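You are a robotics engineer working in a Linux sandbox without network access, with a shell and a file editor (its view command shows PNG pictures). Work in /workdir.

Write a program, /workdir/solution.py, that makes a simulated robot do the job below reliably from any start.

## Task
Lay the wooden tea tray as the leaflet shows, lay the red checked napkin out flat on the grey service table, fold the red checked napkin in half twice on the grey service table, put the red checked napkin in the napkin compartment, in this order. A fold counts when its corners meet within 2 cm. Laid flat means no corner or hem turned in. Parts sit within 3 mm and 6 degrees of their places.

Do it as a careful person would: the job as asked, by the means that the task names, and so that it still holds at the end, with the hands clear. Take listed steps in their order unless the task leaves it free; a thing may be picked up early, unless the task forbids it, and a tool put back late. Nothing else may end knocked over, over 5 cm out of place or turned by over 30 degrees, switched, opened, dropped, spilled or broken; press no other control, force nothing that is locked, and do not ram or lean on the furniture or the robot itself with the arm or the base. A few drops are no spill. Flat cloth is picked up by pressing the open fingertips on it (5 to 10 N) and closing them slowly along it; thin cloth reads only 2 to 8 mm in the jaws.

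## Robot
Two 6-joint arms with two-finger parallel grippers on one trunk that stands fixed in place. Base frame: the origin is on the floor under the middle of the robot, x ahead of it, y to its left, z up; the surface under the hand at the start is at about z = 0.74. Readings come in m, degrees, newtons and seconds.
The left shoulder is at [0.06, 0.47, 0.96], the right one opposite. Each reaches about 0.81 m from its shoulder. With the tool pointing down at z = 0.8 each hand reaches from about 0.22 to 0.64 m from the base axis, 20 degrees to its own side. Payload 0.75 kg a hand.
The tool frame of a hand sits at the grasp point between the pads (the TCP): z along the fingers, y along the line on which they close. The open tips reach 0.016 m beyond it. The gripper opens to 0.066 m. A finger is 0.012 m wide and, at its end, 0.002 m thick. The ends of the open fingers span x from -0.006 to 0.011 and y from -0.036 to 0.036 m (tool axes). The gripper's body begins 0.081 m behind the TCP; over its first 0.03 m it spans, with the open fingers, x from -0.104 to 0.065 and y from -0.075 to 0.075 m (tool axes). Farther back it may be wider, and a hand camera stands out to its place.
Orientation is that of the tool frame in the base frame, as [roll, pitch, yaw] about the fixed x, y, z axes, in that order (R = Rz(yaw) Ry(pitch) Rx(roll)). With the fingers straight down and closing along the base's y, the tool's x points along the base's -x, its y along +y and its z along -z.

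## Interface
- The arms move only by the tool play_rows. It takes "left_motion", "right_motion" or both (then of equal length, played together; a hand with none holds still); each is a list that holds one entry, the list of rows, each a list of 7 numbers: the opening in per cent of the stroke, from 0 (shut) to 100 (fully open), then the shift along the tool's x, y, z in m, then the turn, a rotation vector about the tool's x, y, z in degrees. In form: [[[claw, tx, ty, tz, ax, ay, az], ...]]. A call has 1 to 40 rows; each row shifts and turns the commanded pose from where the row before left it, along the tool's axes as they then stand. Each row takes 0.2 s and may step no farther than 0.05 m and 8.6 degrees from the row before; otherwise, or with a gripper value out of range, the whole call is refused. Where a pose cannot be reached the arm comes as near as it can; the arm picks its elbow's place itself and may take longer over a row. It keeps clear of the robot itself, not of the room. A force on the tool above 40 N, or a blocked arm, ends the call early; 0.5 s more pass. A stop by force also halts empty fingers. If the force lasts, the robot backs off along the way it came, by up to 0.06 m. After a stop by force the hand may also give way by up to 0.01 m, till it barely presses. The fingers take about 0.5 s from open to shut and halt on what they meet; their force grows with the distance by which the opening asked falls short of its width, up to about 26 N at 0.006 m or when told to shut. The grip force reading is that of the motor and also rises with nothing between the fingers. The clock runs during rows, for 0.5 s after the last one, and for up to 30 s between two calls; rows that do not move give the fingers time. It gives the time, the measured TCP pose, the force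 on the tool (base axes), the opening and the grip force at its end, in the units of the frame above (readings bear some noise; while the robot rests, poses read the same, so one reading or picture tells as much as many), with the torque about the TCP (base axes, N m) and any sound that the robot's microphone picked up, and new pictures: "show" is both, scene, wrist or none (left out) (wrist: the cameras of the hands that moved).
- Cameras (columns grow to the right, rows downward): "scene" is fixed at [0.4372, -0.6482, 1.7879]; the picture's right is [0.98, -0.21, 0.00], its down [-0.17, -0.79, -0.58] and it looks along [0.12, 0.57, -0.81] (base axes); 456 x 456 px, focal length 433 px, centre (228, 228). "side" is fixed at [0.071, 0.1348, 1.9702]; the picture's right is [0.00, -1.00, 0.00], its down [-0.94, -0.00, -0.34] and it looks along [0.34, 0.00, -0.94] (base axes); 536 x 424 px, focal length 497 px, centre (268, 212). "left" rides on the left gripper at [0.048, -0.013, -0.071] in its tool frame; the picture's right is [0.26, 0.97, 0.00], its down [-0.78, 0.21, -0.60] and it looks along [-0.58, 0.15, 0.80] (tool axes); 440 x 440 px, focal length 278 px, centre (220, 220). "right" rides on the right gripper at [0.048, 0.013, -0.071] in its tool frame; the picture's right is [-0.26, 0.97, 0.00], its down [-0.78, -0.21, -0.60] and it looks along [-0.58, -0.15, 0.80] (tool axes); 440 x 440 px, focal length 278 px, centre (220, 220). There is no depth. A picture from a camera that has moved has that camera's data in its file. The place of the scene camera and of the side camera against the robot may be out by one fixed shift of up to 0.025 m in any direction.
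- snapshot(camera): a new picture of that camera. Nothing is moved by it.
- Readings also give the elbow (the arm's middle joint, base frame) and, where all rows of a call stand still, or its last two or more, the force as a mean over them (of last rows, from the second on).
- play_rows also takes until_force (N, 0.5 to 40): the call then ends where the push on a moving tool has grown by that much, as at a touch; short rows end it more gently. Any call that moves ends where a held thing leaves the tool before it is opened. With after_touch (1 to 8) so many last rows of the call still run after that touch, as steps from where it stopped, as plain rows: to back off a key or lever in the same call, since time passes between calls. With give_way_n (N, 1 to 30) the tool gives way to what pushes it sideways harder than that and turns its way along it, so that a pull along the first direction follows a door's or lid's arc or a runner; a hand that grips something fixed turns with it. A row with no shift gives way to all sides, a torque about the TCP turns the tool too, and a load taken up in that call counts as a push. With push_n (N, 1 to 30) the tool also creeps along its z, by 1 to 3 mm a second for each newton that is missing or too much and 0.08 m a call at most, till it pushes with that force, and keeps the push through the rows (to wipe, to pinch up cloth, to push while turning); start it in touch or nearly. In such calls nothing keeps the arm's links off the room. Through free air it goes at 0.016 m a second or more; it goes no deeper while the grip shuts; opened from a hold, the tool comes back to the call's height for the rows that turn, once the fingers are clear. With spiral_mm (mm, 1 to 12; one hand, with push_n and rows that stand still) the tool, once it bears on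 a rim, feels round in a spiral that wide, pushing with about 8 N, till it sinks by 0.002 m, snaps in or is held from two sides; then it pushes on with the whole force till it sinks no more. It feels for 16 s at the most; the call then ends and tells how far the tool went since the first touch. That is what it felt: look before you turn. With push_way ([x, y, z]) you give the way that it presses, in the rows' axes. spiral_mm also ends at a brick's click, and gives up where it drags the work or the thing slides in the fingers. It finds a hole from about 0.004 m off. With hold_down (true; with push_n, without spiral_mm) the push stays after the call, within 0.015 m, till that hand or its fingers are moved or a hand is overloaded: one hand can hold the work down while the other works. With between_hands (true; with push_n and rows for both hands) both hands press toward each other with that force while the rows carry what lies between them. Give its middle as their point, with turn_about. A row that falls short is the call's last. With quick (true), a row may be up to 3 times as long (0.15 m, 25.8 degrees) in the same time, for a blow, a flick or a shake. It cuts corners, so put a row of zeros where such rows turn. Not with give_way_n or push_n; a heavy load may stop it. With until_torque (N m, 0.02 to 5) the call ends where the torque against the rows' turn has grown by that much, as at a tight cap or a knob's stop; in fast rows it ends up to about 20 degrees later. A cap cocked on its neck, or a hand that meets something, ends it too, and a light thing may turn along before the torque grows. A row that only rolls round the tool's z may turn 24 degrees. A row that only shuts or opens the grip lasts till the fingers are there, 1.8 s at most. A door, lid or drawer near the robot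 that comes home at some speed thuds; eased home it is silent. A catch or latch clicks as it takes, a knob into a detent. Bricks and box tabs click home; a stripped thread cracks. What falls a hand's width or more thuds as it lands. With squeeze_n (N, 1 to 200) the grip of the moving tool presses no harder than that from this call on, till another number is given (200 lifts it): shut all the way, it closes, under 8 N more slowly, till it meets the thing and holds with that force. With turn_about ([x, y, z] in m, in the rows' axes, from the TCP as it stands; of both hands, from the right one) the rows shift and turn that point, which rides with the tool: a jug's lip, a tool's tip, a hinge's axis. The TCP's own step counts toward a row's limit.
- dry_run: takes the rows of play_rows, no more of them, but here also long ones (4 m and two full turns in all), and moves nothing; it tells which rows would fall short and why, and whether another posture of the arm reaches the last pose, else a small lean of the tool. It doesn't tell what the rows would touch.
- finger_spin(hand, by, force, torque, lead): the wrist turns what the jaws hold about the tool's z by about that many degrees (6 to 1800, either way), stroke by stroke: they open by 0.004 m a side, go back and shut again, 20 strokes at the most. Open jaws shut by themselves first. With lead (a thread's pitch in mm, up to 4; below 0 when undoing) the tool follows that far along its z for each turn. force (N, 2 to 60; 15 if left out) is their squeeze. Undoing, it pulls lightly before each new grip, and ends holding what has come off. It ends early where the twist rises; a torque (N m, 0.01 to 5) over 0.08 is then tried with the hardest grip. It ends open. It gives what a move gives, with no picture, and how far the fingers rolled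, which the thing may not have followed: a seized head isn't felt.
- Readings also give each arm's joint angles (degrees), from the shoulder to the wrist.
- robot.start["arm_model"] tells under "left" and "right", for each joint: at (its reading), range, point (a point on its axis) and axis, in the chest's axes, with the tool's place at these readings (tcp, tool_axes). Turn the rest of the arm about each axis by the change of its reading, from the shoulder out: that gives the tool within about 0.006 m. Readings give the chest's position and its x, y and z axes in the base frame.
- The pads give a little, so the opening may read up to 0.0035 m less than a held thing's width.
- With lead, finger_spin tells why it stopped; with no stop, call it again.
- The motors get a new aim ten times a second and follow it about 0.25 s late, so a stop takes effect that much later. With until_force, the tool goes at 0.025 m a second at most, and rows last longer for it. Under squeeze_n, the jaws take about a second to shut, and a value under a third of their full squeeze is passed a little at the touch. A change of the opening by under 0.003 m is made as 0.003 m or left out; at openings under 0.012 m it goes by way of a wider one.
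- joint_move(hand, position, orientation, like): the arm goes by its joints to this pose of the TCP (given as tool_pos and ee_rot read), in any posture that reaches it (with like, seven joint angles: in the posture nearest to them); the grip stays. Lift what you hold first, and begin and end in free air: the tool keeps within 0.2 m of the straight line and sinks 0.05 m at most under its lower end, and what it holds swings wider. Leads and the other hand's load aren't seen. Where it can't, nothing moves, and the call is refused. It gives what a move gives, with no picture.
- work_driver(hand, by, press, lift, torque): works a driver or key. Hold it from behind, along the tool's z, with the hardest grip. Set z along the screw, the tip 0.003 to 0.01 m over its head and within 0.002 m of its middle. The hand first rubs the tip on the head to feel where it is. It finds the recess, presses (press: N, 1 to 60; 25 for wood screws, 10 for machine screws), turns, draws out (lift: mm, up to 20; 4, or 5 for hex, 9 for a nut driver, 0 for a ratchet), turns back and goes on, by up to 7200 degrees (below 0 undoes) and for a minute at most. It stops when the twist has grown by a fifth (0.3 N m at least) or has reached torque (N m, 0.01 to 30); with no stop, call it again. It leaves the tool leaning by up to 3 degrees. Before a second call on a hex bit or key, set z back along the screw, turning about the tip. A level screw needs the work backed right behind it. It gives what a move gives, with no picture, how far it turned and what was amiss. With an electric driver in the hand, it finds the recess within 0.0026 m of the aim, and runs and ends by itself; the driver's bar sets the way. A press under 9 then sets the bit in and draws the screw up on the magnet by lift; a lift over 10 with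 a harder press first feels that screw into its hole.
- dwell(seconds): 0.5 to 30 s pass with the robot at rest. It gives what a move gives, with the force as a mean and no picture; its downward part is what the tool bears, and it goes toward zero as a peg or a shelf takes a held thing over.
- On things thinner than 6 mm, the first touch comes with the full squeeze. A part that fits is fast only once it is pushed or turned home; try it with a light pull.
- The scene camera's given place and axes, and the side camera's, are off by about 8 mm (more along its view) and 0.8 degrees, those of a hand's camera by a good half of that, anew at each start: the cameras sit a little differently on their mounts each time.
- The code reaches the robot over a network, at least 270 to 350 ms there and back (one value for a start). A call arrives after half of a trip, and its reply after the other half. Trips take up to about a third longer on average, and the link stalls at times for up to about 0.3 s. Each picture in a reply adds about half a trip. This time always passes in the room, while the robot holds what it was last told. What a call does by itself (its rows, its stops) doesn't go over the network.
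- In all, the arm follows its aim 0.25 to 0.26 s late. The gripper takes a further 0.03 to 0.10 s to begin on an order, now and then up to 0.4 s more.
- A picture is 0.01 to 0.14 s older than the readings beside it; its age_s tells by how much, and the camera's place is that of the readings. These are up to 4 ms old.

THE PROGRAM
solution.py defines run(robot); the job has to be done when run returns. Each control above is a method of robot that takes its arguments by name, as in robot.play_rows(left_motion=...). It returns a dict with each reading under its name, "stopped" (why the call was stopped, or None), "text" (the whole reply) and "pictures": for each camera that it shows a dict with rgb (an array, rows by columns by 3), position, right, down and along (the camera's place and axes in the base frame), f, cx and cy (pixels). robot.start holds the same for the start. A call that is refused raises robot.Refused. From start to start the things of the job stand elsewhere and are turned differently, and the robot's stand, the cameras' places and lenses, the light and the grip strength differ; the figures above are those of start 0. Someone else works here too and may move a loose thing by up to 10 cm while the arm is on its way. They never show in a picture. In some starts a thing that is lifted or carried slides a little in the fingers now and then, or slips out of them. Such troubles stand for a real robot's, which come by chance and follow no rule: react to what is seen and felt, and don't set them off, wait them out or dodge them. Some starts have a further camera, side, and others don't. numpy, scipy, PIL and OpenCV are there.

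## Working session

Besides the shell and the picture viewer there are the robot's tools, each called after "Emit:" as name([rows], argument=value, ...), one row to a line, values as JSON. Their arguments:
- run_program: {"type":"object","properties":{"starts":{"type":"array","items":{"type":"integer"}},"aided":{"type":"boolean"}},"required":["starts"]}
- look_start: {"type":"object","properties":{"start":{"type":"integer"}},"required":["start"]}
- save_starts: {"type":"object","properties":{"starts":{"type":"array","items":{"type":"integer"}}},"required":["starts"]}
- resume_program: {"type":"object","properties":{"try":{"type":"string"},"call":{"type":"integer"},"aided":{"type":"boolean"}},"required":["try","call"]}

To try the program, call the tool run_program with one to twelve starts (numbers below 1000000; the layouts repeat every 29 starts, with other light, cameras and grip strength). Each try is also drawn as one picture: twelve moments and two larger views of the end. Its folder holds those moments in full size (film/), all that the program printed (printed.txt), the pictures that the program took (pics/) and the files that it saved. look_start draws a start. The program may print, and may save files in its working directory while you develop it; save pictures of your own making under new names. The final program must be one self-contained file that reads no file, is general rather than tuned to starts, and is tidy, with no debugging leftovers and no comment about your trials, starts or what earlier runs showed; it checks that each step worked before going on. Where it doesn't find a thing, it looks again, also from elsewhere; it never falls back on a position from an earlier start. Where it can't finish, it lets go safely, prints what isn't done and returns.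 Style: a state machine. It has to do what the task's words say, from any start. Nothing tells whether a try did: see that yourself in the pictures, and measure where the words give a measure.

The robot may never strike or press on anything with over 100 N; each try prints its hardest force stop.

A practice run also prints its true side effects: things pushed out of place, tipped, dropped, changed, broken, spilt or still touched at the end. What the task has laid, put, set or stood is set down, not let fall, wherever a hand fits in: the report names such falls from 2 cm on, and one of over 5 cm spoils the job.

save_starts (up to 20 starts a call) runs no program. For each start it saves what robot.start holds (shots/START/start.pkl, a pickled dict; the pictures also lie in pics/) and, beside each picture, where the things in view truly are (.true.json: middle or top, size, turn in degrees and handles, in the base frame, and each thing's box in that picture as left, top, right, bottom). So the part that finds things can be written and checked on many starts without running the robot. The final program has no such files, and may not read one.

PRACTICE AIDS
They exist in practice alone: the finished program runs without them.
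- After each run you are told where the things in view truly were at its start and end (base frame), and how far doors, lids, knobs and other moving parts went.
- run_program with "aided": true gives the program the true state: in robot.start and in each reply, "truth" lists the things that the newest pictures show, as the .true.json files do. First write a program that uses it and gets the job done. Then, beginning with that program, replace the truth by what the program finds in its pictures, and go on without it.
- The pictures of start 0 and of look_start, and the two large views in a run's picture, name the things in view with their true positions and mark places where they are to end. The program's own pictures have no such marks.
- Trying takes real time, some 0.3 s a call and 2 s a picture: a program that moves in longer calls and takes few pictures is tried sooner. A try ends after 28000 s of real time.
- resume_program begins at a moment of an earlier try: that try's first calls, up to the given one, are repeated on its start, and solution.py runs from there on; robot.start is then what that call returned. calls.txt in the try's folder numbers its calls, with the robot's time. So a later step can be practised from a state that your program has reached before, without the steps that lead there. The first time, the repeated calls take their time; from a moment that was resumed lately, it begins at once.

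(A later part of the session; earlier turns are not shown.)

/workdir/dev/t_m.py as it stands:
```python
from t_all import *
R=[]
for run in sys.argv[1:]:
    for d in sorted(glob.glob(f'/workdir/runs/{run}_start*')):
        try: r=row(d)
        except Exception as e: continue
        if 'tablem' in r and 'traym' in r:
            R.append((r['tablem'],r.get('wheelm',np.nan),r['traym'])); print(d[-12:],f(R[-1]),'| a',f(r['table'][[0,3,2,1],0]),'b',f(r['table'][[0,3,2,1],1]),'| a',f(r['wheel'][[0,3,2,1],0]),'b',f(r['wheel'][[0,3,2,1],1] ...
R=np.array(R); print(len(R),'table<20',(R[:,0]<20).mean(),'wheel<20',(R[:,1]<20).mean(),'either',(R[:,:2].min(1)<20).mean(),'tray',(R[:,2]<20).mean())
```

Emit:
run_program(starts=[232,233,234,237,240,243,248,251,252,254,256,258], aided=true)

```text
start 232: the simulator could not run this start; take another

start 233: the program ran to its end; ended at 830 s after 305 calls; force stops 0; side effects: none; picture: runs/051_start233/film.png
truly, at the start (base frame, m): small steel teapot middle [0.582, 0.383, 0.78], turned -118.0 degrees; tea infuser middle [0.389, 0.274, 0.764], turned -2.0 degrees; teapot lid middle [0.504, 0.215, 0.755], turned 153.0 degrees; clay cup middle [0.333, 0.457, 0.771], turned 33.0 degrees; red checked napkin middle [0.413, 0.005, 0.74], its own corners [[0.242, 0.167, 0.741], [0.253, -0.156, 0.741], [0.576, -0.151, 0.741], [0.565, 0.172, 0.741]], 100% lying open; grey service table top [0.57, 0.04, 0.74], turned -90.0 degrees; napkin compartment top [0.369, -0.305, 0.746], turned -90.0 degrees; wooden tea tray middle [0.438, -0.305, 0.753], turned -90.0 degrees; tea tray leaflet middle [0.753, -0.142, 0.873], turned -94.0 degrees
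truly, at the end (base frame, m): small steel teapot middle [0.54, -0.343, 0.788], turned -89.0 degrees; tea infuser middle [0.542, -0.341, 0.797], turned -84.0 degrees; teapot lid middle [0.541, -0.341, 0.833], turned 82.0 degrees; clay cup middle [0.333, 0.457, 0.771], turned 33.0 degrees; red checked napkin middle [0.413, 0.005, 0.74], its own corners [[0.242, 0.167, 0.741], [0.253, -0.156, 0.741], [0.576, -0.151, 0.741], [0.565, 0.172, 0.741]], 100% lying open; grey service table top [0.57, 0.04, 0.74], turned -90.0 degrees; napkin compartment top [0.369, -0.305, 0.746], turned -90.0 degrees; wooden tea tray middle [0.438, -0.305, 0.753], turned -90.0 degrees
Not done: lay the tea tray; lay the napkin out flat; fold the napkin twice; put the napkin in its compartment | real 2272

start 234: the program ran to its end; ended at 667 s after 270 calls; force stops 0; side effects: none; picture: runs/051_start234/film.png
truly, at the start (base frame, m): small steel teapot middle [0.498, 0.237, 0.78], turned -171.0 degrees; tea infuser middle [0.292, 0.215, 0.764], turned 12.0 degrees; teapot lid middle [0.288, 0.348, 0.755], turned 26.0 degrees; clay cup middle [0.427, 0.385, 0.771], turned -132.0 degrees; red checked napkin middle [0.414, 0.011, 0.74], its own corners [[0.22, 0.147, 0.741], [0.278, -0.171, 0.741], [0.597, -0.12, 0.741], [0.539, 0.198, 0.741]], 100% lying open; grey service table top [0.52, 0.04, 0.74], turned -90.0 degrees; napkin compartment top [0.319, -0.305, 0.746], turned -90.0 degrees; wooden tea tray middle [0.388, -0.305, 0.753], turned -90.0 degrees; tea tray leaflet middle [0.705, -0.183, 0.873], turned -98.0 degrees
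truly, at the end (base frame, m): small steel teapot middle [0.491, -0.345, 0.788], turned -91.0 degrees; tea infuser middle [0.492, -0.342, 0.797], turned -41.0 degrees; teapot lid middle [0.491, -0.343, 0.829], turned -44.0 degrees; clay cup middle [0.489, -0.231, 0.779], turned 160.0 degrees; red checked napkin middle [0.319, -0.308, 0.751], its own corners [[0.391, -0.225, 0.747], [0.385, -0.23, 0.75], [0.385, -0.228, 0.749], [0.388, -0.225, 0.747]], 27% lying open; grey service table top [0.52, 0.04, 0.74], turned -90.0 degrees; napkin compartment top [0.319, -0.305, 0.746], turned -90.0 degrees; wooden tea tray middle [0.388, -0.305, 0.753], turned -90.0 degrees
Done. | real 2467

start 237: the program ran to its end; ended at 771 s after 333 calls; force stops 0; side effects: none; picture: runs/051_start237/film.png
truly, at the start (base frame, m): small steel teapot middle [0.539, 0.492, 0.78], turned -147.0 degrees; tea infuser middle [0.453, 0.294, 0.764], turned 158.0 degrees; teapot lid middle [0.654, 0.266, 0.755], turned 88.0 degrees; clay cup middle [0.313, 0.293, 0.771], turned 84.0 degrees; red checked napkin middle [0.437, 0.047, 0.741], its own corners [[0.22, 0.139, 0.741], [0.346, -0.134, 0.779], [0.644, -0.043, 0.741], [0.521, 0.255, 0.741]], 100% lying open; grey service table top [0.57, 0.09, 0.74], turned -90.0 degrees; napkin compartment top [0.369, -0.255, 0.746], turned -90.0 degrees; wooden tea tray middle [0.438, -0.255, 0.753], turned -90.0 degrees
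truly, at the end (base frame, m): small steel teapot middle [0.539, -0.294, 0.788], turned -89.0 degrees; tea infuser middle [0.54, -0.291, 0.797], turned 80.0 degrees; teapot lid middle [0.54, -0.292, 0.829], turned 12.0 degrees; clay cup middle [0.54, -0.181, 0.779], turned 35.0 degrees; red checked napkin middle [0.377, -0.265, 0.751], its own corners [[0.453, -0.188, 0.747], [0.456, -0.193, 0.749], [0.457, -0.191, 0.748], [0.442, -0.187, 0.748]], 26% lying open; grey service table top [0.57, 0.09, 0.74], turned -90.0 degrees; napkin compartment top [0.369, -0.255, 0.746], turned -90.0 degrees; wooden tea tray middle [0.438, -0.255, 0.753], turned -90.0 degrees
Done. | real 2702

start 240: the program ran to its end; ended at 679 s after 273 calls; force stops 0; side effects: none; picture: runs/051_start240/film.png
truly, at the start (base frame, m): small steel teapot middle [0.56, 0.443, 0.78], turned 32.0 degrees; tea infuser middle [0.292, 0.388, 0.764], turned -69.0 degrees; teapot lid middle [0.387, 0.442, 0.755], turned -68.0 degrees; clay cup middle [0.42, 0.318, 0.771], turned -158.0 degrees; red checked napkin middle [0.433, 0.08, 0.741], its own corners [[0.254, 0.235, 0.741], [0.279, -0.087, 0.741], [0.601, -0.069, 0.744], [0.577, 0.253, 0.741]], 100% lying open; grey service table top [0.52, 0.04, 0.74], turned -90.0 degrees; napkin compartment top [0.319, -0.305, 0.746], turned -90.0 degrees; wooden tea tray middle [0.388, -0.305, 0.753], turned -90.0 degrees; tea tray leaflet middle [0.704, -0.167, 0.873], turned -83.0 degrees
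truly, at the end (base frame, m): small steel teapot middle [0.491, -0.343, 0.788], turned -92.0 degrees; tea infuser middle [0.492, -0.34, 0.797], turned -148.0 degrees; teapot lid middle [0.492, -0.341, 0.829], turned -158.0 degrees; clay cup middle [0.491, -0.231, 0.779], turned 155.0 degrees; red checked napkin middle [0.321, -0.313, 0.751], its own corners [[0.401, -0.246, 0.747], [0.398, -0.239, 0.75], [0.399, -0.237, 0.748], [0.396, -0.236, 0.747]], 26% lying open; grey service table top [0.52, 0.04, 0.74], turned -90.0 degrees; napkin compartment top [0.319, -0.305, 0.746], turned -90.0 degrees; wooden tea tray middle [0.388, -0.305, 0.753], turned -90.0 degrees
Done. | real 2512

start 243: the program ran to its end; ended at 789 s after 321 calls; force stops 0; side effects: none; picture: runs/051_start243/film.png
truly, at the start (base frame, m): small steel teapot middle [0.554, 0.366, 0.78], turned 119.0 degrees; tea infuser middle [0.407, 0.376, 0.764], turned -174.0 degrees; teapot lid middle [0.228, 0.207, 0.755], turned -99.0 degrees; clay cup middle [0.293, 0.43, 0.771], turned -39.0 degrees; red checked napkin middle [0.421, 0.075, 0.74], its own corners [[0.322, 0.29, 0.741], [0.212, -0.014, 0.741], [0.514, -0.13, 0.741], [0.624, 0.174, 0.741]], 100% lying open; grey service table top [0.52, 0.04, 0.74], turned -90.0 degrees; napkin compartment top [0.319, -0.305, 0.746], turned -90.0 degrees; wooden tea tray middle [0.388, -0.305, 0.753], turned -90.0 degrees; tea tray leaflet middle [0.698, -0.271, 0.873], turned -88.0 degrees
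truly, at the end (base frame, m): small steel teapot middle [0.49, -0.344, 0.788], turned -89.0 degrees; tea infuser middle [0.49, -0.341, 0.797], turned 99.0 degrees; teapot lid middle [0.489, -0.341, 0.829], turned -146.0 degrees; clay cup middle [0.49, -0.233, 0.779], turned -115.0 degrees; red checked napkin middle [0.326, -0.288, 0.752], its own corners [[0.406, -0.253, 0.747], [0.396, -0.193, 0.752], [0.398, -0.189, 0.768], [0.411, -0.267, 0.747]], 29% lying open; grey service table top [0.52, 0.04, 0.74], turned -90.0 degrees; napkin compartment top [0.319, -0.305, 0.746], turned -90.0 degrees; wooden tea tray middle [0.388, -0.305, 0.753], turned -90.0 degrees; tea tray leaflet middle [0.698, -0.271, 0.873], turned -88.0 degrees
Not done: put the napkin in its compartment | real 2542

start 248: the program ran to its end; ended at 720 s after 308 calls; force stops 0; side effects: none; picture: runs/051_start248/film.png
truly, at the start (base frame, m): small steel teapot middle [0.456, 0.462, 0.78], turned 22.0 degrees; tea infuser middle [0.442, 0.28, 0.764], turned -171.0 degrees; teapot lid middle [0.23, 0.309, 0.755], turned -72.0 degrees; clay cup middle [0.353, 0.308, 0.771], turned -106.0 degrees; red checked napkin middle [0.442, 0.073, 0.74], its own corners [[0.253, 0.215, 0.741], [0.3, -0.104, 0.741], [0.62, -0.064, 0.741], [0.573, 0.256, 0.741]], 100% lying open; grey service table top [0.52, 0.04, 0.74], turned -90.0 degrees; napkin compartment top [0.319, -0.305, 0.746], turned -90.0 degrees; wooden tea tray middle [0.388, -0.305, 0.753], turned -90.0 degrees; tea tray leaflet middle [0.72, -0.075, 0.873], turned -87.0 degrees
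truly, at the end (base frame, m): small steel teapot middle [0.491, -0.344, 0.788], turned -90.0 degrees; tea infuser middle [0.492, -0.34, 0.797], turned 126.0 degrees; teapot lid middle [0.492, -0.341, 0.829], turned -115.0 degrees; clay cup middle [0.491, -0.232, 0.779], turned -167.0 degrees; red checked napkin middle [0.33, -0.308, 0.749], its own corners [[0.412, -0.231, 0.747], [0.405, -0.231, 0.75], [0.404, -0.231, 0.748], [0.407, -0.231, 0.748]], 28% lying open; grey service table top [0.52, 0.04, 0.74], turned -90.0 degrees; napkin compartment top [0.319, -0.305, 0.746], turned -90.0 degrees; wooden tea tray middle [0.388, -0.305, 0.753], turned -90.0 degrees
Done. | real 2592

start 251: the program ran to its end; ended at 708 s after 293 calls; force stops 0; side effects: none; picture: runs/051_start251/film.png
truly, at the start (base frame, m): small steel teapot middle [0.494, 0.3, 0.78], turned 102.0 degrees; tea infuser middle [0.303, 0.369, 0.764], turned -129.0 degrees; teapot lid middle [0.369, 0.233, 0.755], turned -118.0 degrees; clay cup middle [0.473, 0.531, 0.771], turned 20.0 degrees; red checked napkin middle [0.452, 0.025, 0.74], its own corners [[0.277, 0.184, 0.741], [0.295, -0.139, 0.741], [0.618, -0.128, 0.741], [0.6, 0.195, 0.741]], 100% lying open; grey service table top [0.57, 0.04, 0.74], turned -90.0 degrees; napkin compartment top [0.369, -0.305, 0.746], turned -90.0 degrees; wooden tea tray middle [0.438, -0.305, 0.753], turned -90.0 degrees
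truly, at the end (base frame, m): small steel teapot middle [0.541, -0.345, 0.788], turned -89.0 degrees; tea infuser middle [0.541, -0.343, 0.797], turned 149.0 degrees; teapot lid middle [0.542, -0.342, 0.829], turned 170.0 degrees; clay cup middle [0.541, -0.231, 0.779], turned -91.0 degrees; red checked napkin middle [0.381, -0.282, 0.751], its own corners [[0.458, -0.199, 0.747], [0.458, -0.208, 0.749], [0.448, -0.204, 0.749], [0.453, -0.206, 0.748]], 26% lying open; grey service table top [0.57, 0.04, 0.74], turned -90.0 degrees; napkin compartment top [0.369, -0.305, 0.746], turned -90.0 degrees; wooden tea tray middle [0.438, -0.305, 0.753], turned -90.0 degrees
Done. | real 2620

start 252: the program ran to its end; ended at 707 s after 285 calls; force stops 0; side effects: none; picture: runs/051_start252/film.png
truly, at the start (base frame, m): small steel teapot middle [0.459, 0.215, 0.78], turned 3.0 degrees; tea infuser middle [0.386, 0.431, 0.764], turned -5.0 degrees; teapot lid middle [0.298, 0.382, 0.755], turned -87.0 degrees; clay cup middle [0.388, 0.331, 0.771], turned 57.0 degrees; red checked napkin middle [0.396, 0.002, 0.74], its own corners [[0.203, 0.14, 0.741], [0.258, -0.179, 0.741], [0.578, -0.13, 0.741], [0.523, 0.188, 0.741]], 100% lying open; grey service table top [0.52, 0.04, 0.74], turned -90.0 degrees; napkin compartment top [0.319, -0.305, 0.746], turned -90.0 degrees; wooden tea tray middle [0.388, -0.305, 0.753], turned -90.0 degrees
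truly, at the end (base frame, m): small steel teapot middle [0.49, -0.343, 0.788], turned -91.0 degrees; tea infuser middle [0.491, -0.339, 0.797], turned -90.0 degrees; teapot lid middle [0.491, -0.34, 0.829], turned -174.0 degrees; clay cup middle [0.49, -0.231, 0.779], turned -2.0 degrees; red checked napkin middle [0.325, -0.307, 0.751], its own corners [[0.399, -0.235, 0.747], [0.395, -0.229, 0.749], [0.401, -0.229, 0.748], [0.397, -0.229, 0.747]], 26% lying open; grey service table top [0.52, 0.04, 0.74], turned -90.0 degrees; napkin compartment top [0.319, -0.305, 0.746], turned -90.0 degrees; wooden tea tray middle [0.388, -0.305, 0.753], turned -90.0 degrees
Done. | real 2485

start 254: the program ran to its end; ended at 685 s after 286 calls; force stops 0; side effects: none; picture: runs/051_start254/film.png
truly, at the start (base frame, m): small steel teapot middle [0.684, 0.429, 0.78], turned -37.0 degrees; tea infuser middle [0.368, 0.281, 0.764], turned 69.0 degrees; teapot lid middle [0.535, 0.402, 0.755], turned -135.0 degrees; clay cup middle [0.379, 0.424, 0.771], turned 13.0 degrees; red checked napkin middle [0.406, 0.08, 0.74], its own corners [[0.249, 0.257, 0.741], [0.233, -0.066, 0.741], [0.555, -0.089, 0.741], [0.571, 0.233, 0.741]], 100% lying open; grey service table top [0.57, 0.09, 0.74], turned -90.0 degrees; napkin compartment top [0.369, -0.255, 0.746], turned -90.0 degrees; wooden tea tray middle [0.438, -0.255, 0.753], turned -90.0 degrees
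truly, at the end (base frame, m): small steel teapot middle [0.541, -0.292, 0.788], turned -92.0 degrees; tea infuser middle [0.542, -0.289, 0.797], turned 6.0 degrees; teapot lid middle [0.542, -0.289, 0.829], turned 133.0 degrees; clay cup middle [0.541, -0.181, 0.779], turned -45.0 degrees; red checked napkin middle [0.374, -0.263, 0.752], its own corners [[0.445, -0.188, 0.747], [0.443, -0.183, 0.75], [0.447, -0.181, 0.749], [0.444, -0.181, 0.748]], 25% lying open; grey service table top [0.57, 0.09, 0.74], turned -90.0 degrees; napkin compartment top [0.369, -0.255, 0.746], turned -90.0 degrees; wooden tea tray middle [0.438, -0.255, 0.753], turned -90.0 degrees
Done. | real 2506

start 256: the program ran to its end; ended at 734 s after 306 calls; force stops 0; side effects: none; picture: runs/051_start256/film.png
truly, at the start (base frame, m): small steel teapot middle [0.588, 0.442, 0.78], turned 53.0 degrees; tea infuser middle [0.51, 0.288, 0.764], turned 6.0 degrees; teapot lid middle [0.339, 0.27, 0.755], turned -105.0 degrees; clay cup middle [0.45, 0.42, 0.771], turned -104.0 degrees; red checked napkin middle [0.435, 0.051, 0.741], its own corners [[0.327, 0.257, 0.755], [0.231, -0.048, 0.741], [0.538, -0.149, 0.741], [0.632, 0.159, 0.741]], 100% lying open; grey service table top [0.52, 0.04, 0.74], turned -90.0 degrees; napkin compartment top [0.319, -0.305, 0.746], turned -90.0 degrees; wooden tea tray middle [0.388, -0.305, 0.753], turned -90.0 degrees; tea tray leaflet middle [0.697, -0.17, 0.873], turned -91.0 degrees
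truly, at the end (base frame, m): small steel teapot middle [0.493, -0.344, 0.788], turned -91.0 degrees; tea infuser middle [0.495, -0.342, 0.797], turned -86.0 degrees; teapot lid middle [0.494, -0.342, 0.829], turned -167.0 degrees; clay cup middle [0.49, -0.231, 0.779], turned -155.0 degrees; red checked napkin middle [0.324, -0.315, 0.75], its own corners [[0.406, -0.246, 0.747], [0.398, -0.24, 0.75], [0.4, -0.239, 0.748], [0.4, -0.239, 0.747]], 27% lying open; grey service table top [0.52, 0.04, 0.74], turned -90.0 degrees; napkin compartment top [0.319, -0.305, 0.746], turned -90.0 degrees; wooden tea tray middle [0.388, -0.305, 0.753], turned -90.0 degrees
Done. | real 2585

start 258: the program ran to its end; ended at 792 s after 321 calls; force stops 0; side effects: none; picture: runs/051_start258/film.png
truly, at the start (base frame, m): small steel teapot middle [0.636, 0.304, 0.78], turned -27.0 degrees; tea infuser middle [0.452, 0.38, 0.764], turned -48.0 degrees; teapot lid middle [0.402, 0.245, 0.755], turned 105.0 degrees; clay cup middle [0.494, 0.513, 0.771], turned -38.0 degrees; red checked napkin middle [0.466, 0.053, 0.741], its own corners [[0.382, 0.26, 0.777], [0.255, -0.024, 0.74], [0.547, -0.157, 0.741], [0.673, 0.141, 0.741]], 100% lying open; grey service table top [0.62, 0.04, 0.74], turned -90.0 degrees; napkin compartment top [0.419, -0.305, 0.746], turned -90.0 degrees; wooden tea tray middle [0.488, -0.305, 0.753], turned -90.0 degrees
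truly, at the end (base frame, m): small steel teapot middle [0.59, -0.344, 0.788], turned -91.0 degrees; tea infuser middle [0.589, -0.34, 0.797], turned -127.0 degrees; teapot lid middle [0.591, -0.34, 0.829], turned 38.0 degrees; clay cup middle [0.591, -0.231, 0.779], turned -93.0 degrees; red checked napkin middle [0.42, -0.309, 0.749], its own corners [[0.499, -0.231, 0.747], [0.493, -0.227, 0.75], [0.49, -0.228, 0.749], [0.49, -0.228, 0.748]], 27% lying open; grey service table top [0.62, 0.04, 0.74], turned -90.0 degrees; napkin compartment top [0.419, -0.305, 0.746], turned -90.0 degrees; wooden tea tray middle [0.488, -0.305, 0.753], turned -90.0 degrees
Done. | real 2617
```

```bash
cd /workdir/runs; cut -c1-170 051_start233/out.txt | tail -120
```

```text
  tray 0.75 [[0.0, -0.4, 0.6], [-0.2, -0.4, 0.8]]
  check teapot 1.54 [-0.4 -1.8] rise -0.4 twist 4.7
STATE nudge_pot t 175 n 71
   nudge [ 0.1  0.7 -0.3] [-1.   -0.01 -0.  ] 0.02
STATE check_part t 189 n 79
  tray 0.73 [[0.2, -0.5, 0.2], [0.0, -0.5, 0.6]]
  check teapot 1.46 [-1.5 -2. ] rise -0.8 twist 2.3
STATE nudge_pot t 192 n 80
   nudge [-1.5 -1.9 -0.5] [0.6 0.8 0. ] 0.02
STATE check_part t 205 n 88
  tray 0.75 [[-0.2, -0.2, 0.5], [-0.4, -0.2, 0.7]]
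  check teapot 1.49 [-1.7 -1.8] rise -0.7 twist 2.6
STATE nudge_pot t 208 n 89
   nudge [1.  0.2 1.4] [0.69 0.73 0.  ] 0.02
STATE check_part t 221 n 97
  tray 0.76 [[0.0, -0.2, 0.7], [-0.1, -0.2, 0.7]]
  check teapot 1.48 [ 0.4 -0.1] rise -0.4 twist 2.3
STATE next_part t 225 n 98
STATE hand_over t 225 n 98
   near infuser 1.74 [ 0.5 -0.5 -0. ] cost 0.0
   take [ 0.6 -0.1  1.1] None
   held w56.8 0.88 0.90 [-0.3  0.   0.1] [-0.   0.1 -0. ]
   held w56.8 0.86 0.90 [ 0.2 -0.1 -0.1] [-0.2 -0.3 -0. ]
   set [ 1.9  0.3 -0. ] [-0.9  0.7  2.4]
STATE place_part t 254 n 113
   near infuser 1.64 [-0.2  0.3  0.1] cost 0.4
   take [ 0.1 -1.2  0.4] None
   held w56.4 0.89 0.88 [-0.8  0.9 -0.3] [ 0.6  0.7 -0. ]
   held w55.2 0.85 0.88 [-0.2  0.6 -0.2] [-0.1  1.8 -0. ]
   low [-0.4  1.3 60.8]
   low [ 0.7  0.1 56. ]
   low [-0.2 -0.1 53.8]
   low [-0.1 -0.1 54.1]
   set [ 1.9 -0.  20.9] [0.5 0.1 1.8]
STATE check_part t 290 n 130
  check infuser True 1.00 [ 1.1 -0.2 -1.1]
STATE next_part t 291 n 131
STATE check_part t 291 n 131
  tray 0.73 [[0.2, -0.3, 0.6], [-0.0, -0.3, 0.8]]
  check filled teapot 1.34 [5.1 0.5] rise 0.6 twist 1.4
STATE nudge_pot t 293 n 132
   nudge [ 1.8 -0.8  3. ] [-1.  -0.1  0. ] 0.02
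STATE check_part t 307 n 140
  tray 0.73 [[0.1, -0.5, 0.4], [-0.1, -0.5, 0.6]]
  check filled teapot 1.26 [2.5 0.2] rise -0.1 twist 1.4
STATE nudge_pot t 311 n 141
   nudge [-1.4 -1.1 -2.6] [-1.  -0.1  0. ] 0.02
STATE check_part t 322 n 147
  tray 0.73 [[-0.0, -0.3, 0.5], [-0.3, -0.3, 0.6]]
  check filled teapot 1.29 [-0.3  0. ] rise 0.1 twist 2.7
STATE next_part t 327 n 148
STATE hand_over t 327 n 148
   near lid 1.58 [ 0.9  0.  -1. ] cost 0.0
   take [ 0.5 -0.5  0.4] None
   held w14.2 0.92 0.42 [ 0.4 -0.2 -0.1] [-0.1 -0.  -0. ]
   held w14.2 0.94 0.42 [ 0.  -0.1  0.1] [ 0.1 -0.3 -0. ]
   set [ 1.1 -0.4  0.2] [ 1.4 -1.1  1.7]
STATE place_part t 354 n 162
   near lid 1.64 [ 0.7  0.5 -0.3] cost 0.3
   take [-0.   2.2  0.7] None
   held w14.4 0.92 0.53 [ 0.3  0.3 -0.2] [ 0.3 -0.3  0. ]
   held w14.0 0.91 0.57 [-0.1  0.  -6.9] [0.2 0.1 0. ]
   low [ 0.5  1.2 15.7]
   low [ 0.4  0.8 15.8]
   low [ 0.   0.6 14.4]
   low [ 0.8  0.9 12.3]
   low [-0.7 -0.2 10.9]
   low [-1.1 -0.2 10.4]
   low [ 2.2 -0.4  9.8]
   low [-0.4  0.9  9.8]
   set [-0.4  0.9  9.8] [ 6.3  1.7 -1.3]
STATE check_part t 393 n 184
  check lid False 0.48 [-0.5  1.   3.6]
  check lid False 0.52 [ 1.1  2.  -3.2]
  check lid False 0.47 [-0.8 -0.   2.8]
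STATE next_part t 403 n 187
STATE place_part t 403 n 187
   near lid 0.91 [-0.4  2.8  0.8] cost 0.1
   near lid 0.93 [-0.9 -0.1  1.7] cost 0.1
   near lid 0.99 [-0.5 -0.3  1.1] cost 0.1
place_part: the lid doesn't stay where it is
STATE find_parts t 415 n 193
find_parts: the lid is not in sight
STATE check_part t 466 n 209
  check lid False 0.46 [-0.4  1.1  2.7]
  check lid False 0.52 [ 1.3  2.3 -2.9]
  check lid False 0.45 [-0.9 -0.1  2.5]
STATE next_part t 479 n 212
STATE find_parts t 479 n 212
find_parts: the lid is not in sight
STATE check_part t 529 n 228
  check lid False 0.47 [-0.4  1.1  3.4]
  check lid False 0.55 [ 1.3  2.4 -4.3]
  check lid False 0.45 [ 0.1 -0.2 -0.3]
STATE next_part t 545 n 231
STATE find_parts t 545 n 231
find_parts: the lid is not in sight
STATE check_part t 631 n 247
  check lid False 0.46 [-0.6  1.   3.3]
  check lid False 0.52 [ 1.   2.4 -2.8]
  check lid True 0.84 [-1.5  1.1  9.5]
STATE next_part t 645 n 250
STATE find_parts t 645 n 250
find_parts: the lid is not in sight
STATE check_part t 696 n 266
  check lid False 0.50 [-0.6  1.1  4.1]
  check lid False 0.52 [ 1.3  2.2 -3.9]
  check lid False 0.46 [-0.9  0.2  2.7]
STATE next_part t 710 n 269
STATE find_parts t 710 n 269
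find_parts: the lid is not in sight
STATE check_part t 760 n 285
  check lid False 0.45 [-0.7  1.1  4. ]
  check lid False 0.51 [ 1.1  2.1 -3. ]
  check lid True 0.74 [-1.2  0.8  8.2]
STATE next_part t 774 n 288
STATE find_parts t 774 n 288
find_parts: the lid is not in sight
STATE finish t 824 n 304
Not done: lay the tea tray; lay the napkin out flat; fold the napkin twice; put the napkin in its compartment
```

```bash
cd /workdir/runs; grep -A100 "STATE recalibrate" 051_start243/out.txt | cut -c1-190; cd ../dev; python3 t_m.py 051; for d in ../runs/051_start*; do echo "== $d $(grep -E "thick|again w|held w|: |stripes" $d/out.txt | cut -c1-100 | tr '\n' '|')"; done
```

```text
STATE recalibrate t 460 n 217
STATE check_flat t 460 n 217
  saw8 c 418,73 yaw -21 size 335,331 sides 328,325,325,325 area 0.994 hid 0.00 | T c 421,75 top 2 open 1.0 sides 324,323,324,323
STATE lay_flat t 472 n 221
   drag left -111,135 0 by -105,-61
   drag right -111,-135 0 by -12,-77
STATE check_flat t 490 n 228
  saw8 c 372,36 yaw -3 size 327,330 sides 317,315,322,325 area 0.967 hid 0.00 | T c 372,38 top 5 open 1.0 sides 312,313,320,324
STATE fold_once t 501 n 232
   end left reach 4.5 strip 3.0 offset -2.0 1
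   end right reach 23.5 strip 25.0 offset -4.2 1
   land 0.2 0.1
   shut w 24 24 drift 0 0
STATE check_first_fold t 610 n 250
  saw2 c 371,65 yaw 1 size 171,328 sides 159,330,161,314 area 0.498 hid 0.00 | T c 374,65 top 15 open 0.53 -2,5 | 1,13
STATE fold_again t 612 n 251
   end left reach 2.5 strip 20.0 offset 0.5 1
   end right reach 13.5 strip 16.5 offset 4.0 1
   land 0.5 2.6
   balanced 0.5 2.9 along 0.8 2.0 (10, 18)
   shut w 48 84 drift 0 0
   stripes 17,-25
   thick 96 force 33
   held w 17 29
STATE check_second_fold t 664 n 275
  saw2 c 382,77 yaw -1 size 170,168 sides 153,170,150,158 area 0.245 hid 0.00 | T c 372,79 top 40 open 0.27 11,-17 | 7,16 | -2,-49 MAX 49
  tray 0.70 [[0.2, 1.3, 0.0], [0.3, 1.3, -0.1]]
STATE turn_napkin t 682 n 280
STATE check_turn t 709 n 292
  saw2 c 314,26 yaw 2 size 164,170 sides 159,150,163,152 area 0.246 hid 0.00 | T c 316,17 top 40 open 0.28 16,9 | -15,5 | 50,0 MAX 50
STATE take_napkin t 719 n 295
   shovel True gap 21 fw -0 [-0.   -0.07 -1.  ] [-0.   -1.    0.07]
   in [ 7.7 11.3  1. ]
   spine w 17
STATE stow_napkin t 752 n 310
STATE check_napkin t 761 n 313
  saw2 c 322,-277 yaw 1 size 168,202 sides 164,157,146,202 area 0.286 hid 0.00 | T c 326,-288 top 40 open 0.29 5,-14 | 2,4 | 13,-78 MAX 82
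  in box 6,32 tray 3,4
  beyond -9,17 folded False
check_napkin: the napkin doesn't lie folded in its compartment
STATE check_napkin t 770 n 316
  saw2 c 322,-277 yaw 2 size 168,201 sides 164,159,146,199 area 0.285 hid 0.00 | T c 326,-288 top 40 open 0.29 5,-14 | 2,4 | 13,-78 MAX 82
  in box 6,32 tray 3,4
  beyond -9,18 folded False
check_napkin: the napkin doesn't lie folded in its compartment
STATE check_napkin t 778 n 318
  saw2 c 323,-277 yaw 3 size 166,204 sides 163,158,144,202 area 0.284 hid 0.00 | T c 326,-288 top 40 open 0.29 5,-14 | 2,4 | 13,-78 MAX 82
  in box 7,32 tray 3,4
  beyond -9,17 folded False
check_napkin: the napkin doesn't lie folded in its compartment
STATE finish t 784 n 320
Not done: put the napkin in its compartment
051_start234  11  10   8 | a  -4   3   3  -2 b  -5   1   3   2 | a  -4  -1   2   3 b  -4   3   4  -3
051_start237  17  17  16 | a   1 -10   6   3 b  -5  -1   4   2 | a   0 -11   6   4 b  -3   0   3  -0
051_start240  10   9  11 | a   0  -0   3  -2 b  -7   2   3   2 | a   0  -3   2   1 b  -4   3   5  -3
051_start243  49  50  82 | a  -8   3   6  -1 b  -8 -25  24   8 | a  -6   3   4  -1 b  -9 -25  25  10
051_start248  13  12   8 | a   3   1  -1  -3 b  -7  -0   4   3 | a   4   1  -2  -2 b  -6   0   5   1
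051_start251  15  13  11 | a   4   1  -0  -4 b  -9   2   5   3 | a   4  -0  -1  -3 b  -8   3   5   1
051_start252  15  11   7 | a   3   1   6  -9 b  -6   2   3   2 | a   0  -1   5  -5 b  -6   2   4  -0
051_start254  13  13   8 | a  -2  -0   6  -4 b  -7   1   4   2 | a  -2  -0   5  -3 b  -5   2   5  -2
051_start256  12  11  10 | a   1   1   1  -3 b  -8   1   4   2 | a   1   0   0  -2 b  -7   1   4   1
051_start258  11  14  10 | a   5  -2  -2  -0 b  -5   1   4  -1 | a   6  -2  -2  -2 b  -7   1   5   2
10 table<20 0.9 wheel<20 0.9 either 0.9 tray 0.9
== ../runs/051_start232 
== ../runs/051_start233    held w14.4|   held w14.4|   held w14.6|   held w14.0|   held w56.8 0.88 0.90 [-0.3  0.   0.1] [-0.   0.1 -0. ]|   held w56.8 0.86 0.90 [ 0.2 -0.1 -0.1] [-0.2 -0.3 -0. ]|   held w56.4 0.89 0.88 [-0.8  0.9 -0.3] [ 0.6  0.7 -0. ]|   held w55.2 0.85 0.88 [-0.2  0.6 -0.2] [-0.1  1.8 -0. ]|   held w14.2 0.92 0.42 [ 0.4 -0.2 -0.1] [-0.1 -0.  -0. ]|   held w14.2 0.94 0.42 [ 0.  -0.1  0.1] [ 0.1 -0.3 -0. ]|   held w14.4 0.92 0.53 [ 0.3  0.3 -0.2] [ 0.3 -0.3  0. ]|   held w14.0 0.91 0.57 [-0.1  0.  -6.9] [0.2 0.1 0. ]|place_part: the lid doesn't stay where it is|find_parts: the lid is not in sight|find_parts: the lid is not in sight|find_parts: the lid is not in sight|find_parts: the lid is not in sight|find_parts: the lid is not in sight|find_parts: the lid is not in sight|Not done: lay the tea tray; lay the napkin out flat; fold the napkin twice; put the napkin in its co|
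== ../runs/051_start234    held w14.0|   held w14.0|   held w14.1|   held w14.1|   held w56.8 0.94 0.89 [-0.2  0.6  1.1] [-0.1 -0.1  0. ]|   held w56.8 0.96 0.89 [-0.   0.1  0.1] [ 0.1 -0.  -0. ]|   held w56.8 0.87 0.90 [-0.2 -0.5 -0.1] [-0.5  0.2 -0. ]|   held w56.8 0.83 0.90 [-0.1  0.  -0. ] [ 0.  0. -0.]|   held w14.1 1.00 0.51 [ 0.9 -0.6  1.6] [ 0.1 -0.2  0. ]|   held w14.3 0.93 0.51 [ 0. -0. -0.] [ 0.3 -0.2 -0. ]|   held w14.4 0.90 0.48 [-0.2 -0.2 -0.1] [-0.1 -0.2 -0. ]|   held w13.9 0.92 0.51 [-0.2 -0.1 -8.7] [-0.4  0.1 -0. ]|   held w55.9 0.73 0.78 [-2.2  0.5  1.8] [ 0.2  0.5 -0. ]|   held w55.9 0.81 0.78 [-0.1  0.   0. ] [ 0.   0.1 -0. ]|   held w56.1 0.83 0.83 [-0.1 -0.4  0.3] [ 0.1  0.3 -0. ]|   held w55.9 0.82 0.82 [ 0.1 -0.  -0.4] [-0.  -0.1  0. ]|   stripes 18,-27|   thick 46 force 10|   held w 17 36|
== ../runs/051_start237    held w14.3|   held w13.6|   held w14.1|   held w13.9|   held w57.0 0.80 0.90 [-0.7  0.3  1.4] [-0.  -0.2  0. ]|   held w57.0 0.87 0.90 [ 0.3 -0.4 -0.2] [-0.4 -0.3  0. ]|   held w57.0 0.84 0.89 [ 0.7 -1.4  0.6] [-2.1 -0.8 -0. ]|   held w57.0 0.79 0.89 [ 0.  -0.1  0. ] [-0.2 -0.  -0. ]|   held w14.3 0.72 0.48 [ 1.6 -0.7  0.6] [-0.6 -1.   0. ]|   held w14.3 0.62 0.48 [ 0.5 -0.4 -0.5] [0. 0. 0.]|   held w14.5 0.81 0.43 [ 0.3  0.4 -0.5] [-0.6  0.   0. ]|   held w14.5 0.79 0.43 [ 0.  -0.1 -0. ] [-0.4 -0.  -0. ]|   held w56.4 0.72 0.77 [-1.2  0.9  2.8] [-0.1 -0.2  0. ]|   held w56.4 0.80 0.77 [ 0.1  0.  -0. ] [ 0.  -0.1 -0. ]|   held w55.9 0.77 0.82 [ 0.1 -0.1  0.6] [-0.4  0.1 -0. ]|   held w55.9 0.86 0.82 [ 0.  0. -0.] [ 0. -0. -0.]|   stripes 28,-24|   thick 28 force 25|fold_again: a pinch hasn't taken the napkin as it should|   thick 45 force 6|   held w 19 39|
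== ../runs/051_start240    held w14.2|   held w14.2|   held w14.5|   held w14.5|   held w55.4 0.79 0.88 [-0.7  0.2  2. ] [ 0.1 -0.  -0. ]|   held w55.4 0.84 0.89 [ 0.  -0.1 -0.1] [-0.1  0.   0. ]|   held w54.8 0.81 0.89 [ 0.2 -0.9 -0.1] [-0.5 -0.4  0. ]|   held w54.8 0.83 0.89 [-0.  0. -0.] [ 0.1 -0.   0. ]|   held w14.2 0.87 0.45 [ 0.6 -0.1  1.2] [ 0.2 -0.6 -0. ]|   held w14.2 0.96 0.47 [-0.1  0.  -2. ] [-0.1  0.4  0. ]|   held w14.2 1.00 0.48 [ 0.2 -0.1 -0.5] [-0.5 -0.6 -0. ]|   held w13.9 0.97 0.48 [ 0.   0.4 -2.4] [1.  0.1 0. ]|   held w56.3 0.62 0.83 [ 0.5 -0.1  1.3] [0. 0. 0.]|   held w56.3 0.76 0.83 [ 0.4 -0.4  1.3] [-0.1 -0.4 -0. ]|   held w55.1 0.15 0.87 [ 1.5 -1.5 -7.4] [0. 0. 0.]|place_part: the cup is not in the hand (stopped in row 6 (right hand): the held thing left the tool;|   held w55.4 0.76 0.73 [-0.9 -1.2  0.8] [-0.4  0.5 -0. ]|   held w55.4 0.74 0.73 [-0.1 -0.1  0.1] [-0.1  0.1 -0. ]|   stripes 18,-25|   thick 33 force 3|   held w 20 20|
== ../runs/051_start243    held w14.4|   held w14.4|   held w14.6|   held w14.4|   held w56.6 0.82 0.88 [0.5 0.1 0.6] [ 0.1 -0.2 -0. ]|   held w56.6 0.97 0.89 [ 0.4 -0.5 -0.4] [-0.3 -0.3  0. ]|   held w55.7 0.80 0.88 [ 0.4 -0.7  0.6] [-1.3 -0.3 -0. ]|   held w55.7 0.80 0.88 [ 0.  -0.1 -0. ] [-0.1  0.  -0. ]|hand_over: the hand doesn't get down round the lid|hand_over: the hand doesn't get down round the lid|   held w14.4 0.98 0.52 [ 0.2  0.1 -0.2] [-0.2 -0.3  0. ]|   held w14.4 1.00 0.52 [-0.  0.  0.] [ 0.2 -0.2 -0. ]|   held w14.2 0.90 0.53 [ 0.5  0.7 -0.2] [ 0.2 -0.1  0. ]|   held w14.4 0.86 0.53 [ 0.3  0.2 -0.4] [ 0.4 -0.9  0. ]|   held w55.2 0.70 0.82 [0.8 0.3 0.8] [ 0.5 -0.3 -0. ]|hand_over: the cup is not in the hand (stopped in row 5 (left hand): the held thing left the tool; t|   held w56.4 0.21 0.87 [ 4.2  0.9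 -8.3] [0. 0. 0.]|   held w56.4 0.78 0.83 [ 0.9 -0.7  0.4] [-0.1 -0.5  0. ]|   held w55.2 0.73 0.73 [ 0.  -0.7  0.2] [-0.2 -0.2 -0. ]|   held w55.2 0.71 0.77 [-1.7 -0.8 -3.3] [-0.7  1.7 -0. ]|   stripes 17,-25|   thick 96 force 33|   held w 17 29|check_napkin: the napkin doesn't lie folded in its compartment|check_napkin: the napkin doesn't lie folded in its compartment|check_napkin: the napkin doesn't lie folded in its compartment|Not done: put the napkin in its compartment|
== ../runs/051_start248    held w14.5|   held w14.5|   held w16.8|   held w16.5|   held w55.8 0.89 0.88 [0.1 0.1 1.6] [ 0.5  0.1 -0. ]|   held w54.8 0.91 0.88 [ 0.2 -0.3 -0.3] [0.6 0.3 0. ]|   held w55.4 0.80 0.89 [-1.2  0.3 -0.3] [0.4 1.4 0. ]|   held w54.8 0.78 0.89 [-1.4 -0.3  0.1] [-0.4  1.4 -0. ]|   held w14.5 0.80 0.51 [ 0.2 -0.3  0.4] [-0.   0.3 -0. ]|   held w14.5 0.85 0.51 [-0.1  0.   0.1] [-0.1  0.2 -0. ]|   held w14.5 0.92 0.42 [ 0.3  0.7 -0.7] [ 0.3 -0.3  0. ]|   held w13.9 0.90 0.49 [ -0.    0.5 -10.9] [ 0.6 -0.6 -0. ]|   held w55.8 0.68 0.82 [-0.3 -0.1  0.9] [0. 0. 0.]|   held w55.8 0.83 0.82 [-0.2  0.1  0.9] [ 0.2  0.1 -0. ]|   held w54.8 0.78 0.83 [-0.3  1.5  0.5] [ 0.8  0.9 -0. ]|   held w54.8 0.30 0.83 [ 2.2 -4.1 -5.9] [0. 0. 0.]|   stripes 18,-26|   thick 51 force 4|   held w 17 20|
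== ../runs/051_start251    held w14.5|   held w14.5|   held w14.5|   held w14.5|   held w55.5 0.85 0.89 [-2.7  0.8  1.7] [0.3 0.9 0. ]|   held w55.5 0.89 0.89 [ 0.3 -0.3 -0.2] [-0.3 -0.3  0. ]|   held w54.8 0.93 0.89 [ 0.8 -1.4  0. ] [-1.4 -1.   0. ]|   held w54.8 0.83 0.89 [-0.3 -0.   0.2] [-0.   0.2 -0. ]|   held w14.5 1.00 0.40 [ 0.  -0.2  0.9] [-0.5  0.3  0. ]|   held w14.5 1.00 0.40 [0.  0.  0.1] [-0.1 -0.1 -0. ]|   held w14.3 0.90 0.41 [ 0.6  1.  -0.2] [ 0.3 -0.   0. ]|   held w14.3 0.88 0.41 [-0.  -0.   0.1] [ 0.1  0.2 -0. ]|   held w56.3 0.73 0.85 [-0.3  0.1  1.6] [-0.1 -0.1 -0. ]|   held w56.3 0.84 0.85 [-0.1  0.   0. ] [0. 0. 0.]|   held w55.3 0.33 0.82 [ 1.8 -0.8 -2.5] [0. 0. 0.]|   held w55.3 0.82 0.82 [ 0.  -0.1  0.5] [-0.6  0.1  0. ]|   stripes 19,-25|   thick 50 force 8|   held w 18 40|
== ../runs/051_start252    held w14.7|   held w16.5|   held w14.4|   held w14.3|   held w56.6 0.83 0.88 [0.3 0.8 1.1] [ 1.  -0.3 -0. ]|   held w56.6 0.90 0.88 [ 0.4 -0.3 -0.3] [-0.1 -0.3  0. ]|   held w56.9 0.91 0.92 [ 0.1 -0.7 -0.6] [-0.2 -0.8  0. ]|   held w55.9 0.87 0.91 [-0.  -0.2 -0.2] [-0.3 -0.1  0. ]|   held w14.5 0.92 0.49 [ 1.  -0.2  1.2] [ 0. -0. -0.]|   held w14.3 1.00 0.50 [-0.   0.  -2.5] [-0.1  0.   0. ]|   held w14.4 0.92 0.43 [ 0.4  0.2 -0.7] [-0.2 -1.2  0. ]|place_part: the lid is not in the hand (stopped in row 11 (right hand): the held thing left the tool|   held w14.2 0.96 0.43 [-0.2 -0.  -0.9] [ 0.4 -0.4 -0. ]|   held w14.2 0.94 0.44 [ 0.  -0.  -0.1] [-0.1  0.1 -0. ]|   held w55.0 0.66 0.77 [-1.4  0.9  1.8] [0. 0. 0.]|   held w55.0 0.83 0.77 [-0.4  1.5  1.8] [ 0.5 -0.3 -0. ]|   held w56.4 0.21 0.85 [ 1.9 -2.1 -3.5] [0. 0. 0.]|   held w56.4 0.84 0.78 [0.3 0.  0. ] [-0.1 -0.3 -0. ]|   stripes 18,-25|   thick 35 force 27|   held w 16 26|
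== ../runs/051_start254    held w14.7|   held w14.6|   held w14.4|   held w14.4|   held w55.5 0.84 0.89 [ 0.  -0.5 -0.2] [-0.2  0.2 -0. ]|   held w55.5 0.84 0.89 [ 0.2 -0.  -0. ] [ 0.  -0.3 -0. ]|   held w54.8 0.80 0.89 [-0.8  0.5  0.1] [0.3 0.9 0. ]|   held w54.8 0.82 0.89 [-0.   0.1 -0. ] [ 0.2  0.  -0. ]|   held w14.3 0.92 0.44 [ 0.1 -0.  -0.6] [ 0.2 -0.4 -0. ]|   held w14.3 0.94 0.43 [-0.1  0.   0.1] [ 0.2 -0.  -0. ]|   held w14.3 0.96 0.46 [ 0.3  0.6 -0.3] [ 0.5  0.  -0. ]|   held w14.3 0.85 0.46 [ 0.1  0.  -0. ] [-0.  -0.2  0. ]|   held w55.5 0.79 0.82 [-0.6  0.3  0.5] [0.4 0.2 0. ]|   held w54.4 0.66 0.83 [ 2.7 -1.1 -6.6] [0. 0. 0.]|   held w56.2 0.74 0.82 [-0.6 -0.3  0.3] [ 0.1  0.5 -0. ]|   held w56.2 0.74 0.82 [ 0.  0. -0.] [ 0. -0. -0.]|   held w56.2 0.25 0.85 [  4.1   0.8 -11. ] [0. 0. 0.]|   stripes 18,-24|   thick 35 force 33|   held w 17 21|
== ../runs/051_start256    held w14.5|   held w14.3|   held w14.5|   held w14.5|   held w56.7 0.79 0.89 [-0.8 -0.3  0.7] [-0.2  0.6 -0. ]|   held w56.7 0.87 0.89 [ 0.3 -0.4 -0.2] [-0.3 -0.3  0. ]|   held w56.7 0.78 0.90 [-1.  -0.3  0.1] [ 0.   0.8 -0. ]|   held w55.2 0.84 0.90 [-0.   0.1 -0.1] [ 0.4 -1.1 -0. ]|   held w14.5 1.00 0.48 [-0.1 -0.2  0.7] [-0.5  0.2 -0. ]|   held w14.5 0.89 0.47 [ 0.  0. -0.] [-0.   0.1  0. ]|   held w14.5 0.96 0.56 [ 1.   1.1 -0.2] [-0.2 -1.2 -0. ]|   held w14.5 0.80 0.55 [0.2 0.  0.2] [ 0.1 -0.8 -0. ]|   held w56.3 0.80 0.78 [0.1 0.1 1.7] [-0.   0.2  0. ]|   held w56.3 0.90 0.78 [0.  0.1 0. ] [ 0.1 -0.   0. ]|   held w56.3 0.49 0.72 [-1.9 -0.5  1.5] [0. 0. 0.]|place_part: the cup is not in the hand (stopped in row 5 (right hand): the held thing left the tool;|   held w55.2 0.72 0.72 [-0.6 -1.3  1.6] [-0.7 -0.1 -0. ]|   held w55.2 0.71 0.72 [ 0.  -0.1 -0. ] [-0.1 -0.1 -0. ]|   stripes 19,-26|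   thick 52 force 6|   held w 17 44|
== ../runs/051_start258    held w14.5|   held w13.7|   held w14.5|   held w14.3|   held w56.1 0.86 0.87 [-0.6  0.4  0.6] [ 0.1  0.3 -0. ]|   held w56.1 0.94 0.87 [ 0.3 -0.3 -0.2] [-0.2 -0.1  0. ]|   held w55.4 0.92 0.88 [0.1 0.2 0.3] [ 0.   0.5 -0. ]|   held w55.2 0.89 0.88 [-0.9 -0.2 -1.3] [-0.4  1.4  0. ]|   held w14.3 0.86 0.41 [-0.1 -0.   0.2] [-0.5 -0.1  0. ]|   held w14.3 0.82 0.42 [ 0.1 -0.1  0. ] [-0.2 -0.3 -0. ]|   held w14.3 0.83 0.45 [ 0.4 -0.1  0.1] [-0.4 -1.  -0. ]|   held w14.1 0.86 0.47 [ 0.1  0.1 -3.1] [ 0.2 -0.3  0. ]|   held w55.4 0.23 0.88 [  5.6   0.2 -10.2] [0. 0. 0.]|   held w55.4 0.89 0.80 [-0.2  0.3  0.6] [-0.   0.2 -0. ]|   held w55.2 0.72 0.82 [-0.3  0.4  0.7] [ 0.4  0.2 -0. ]|   held w55.2 0.69 0.82 [-0. -0.  0.] [0. 0. 0.]|   stripes 21,-28|   thick 44 force 7|   held w 21 42|
```

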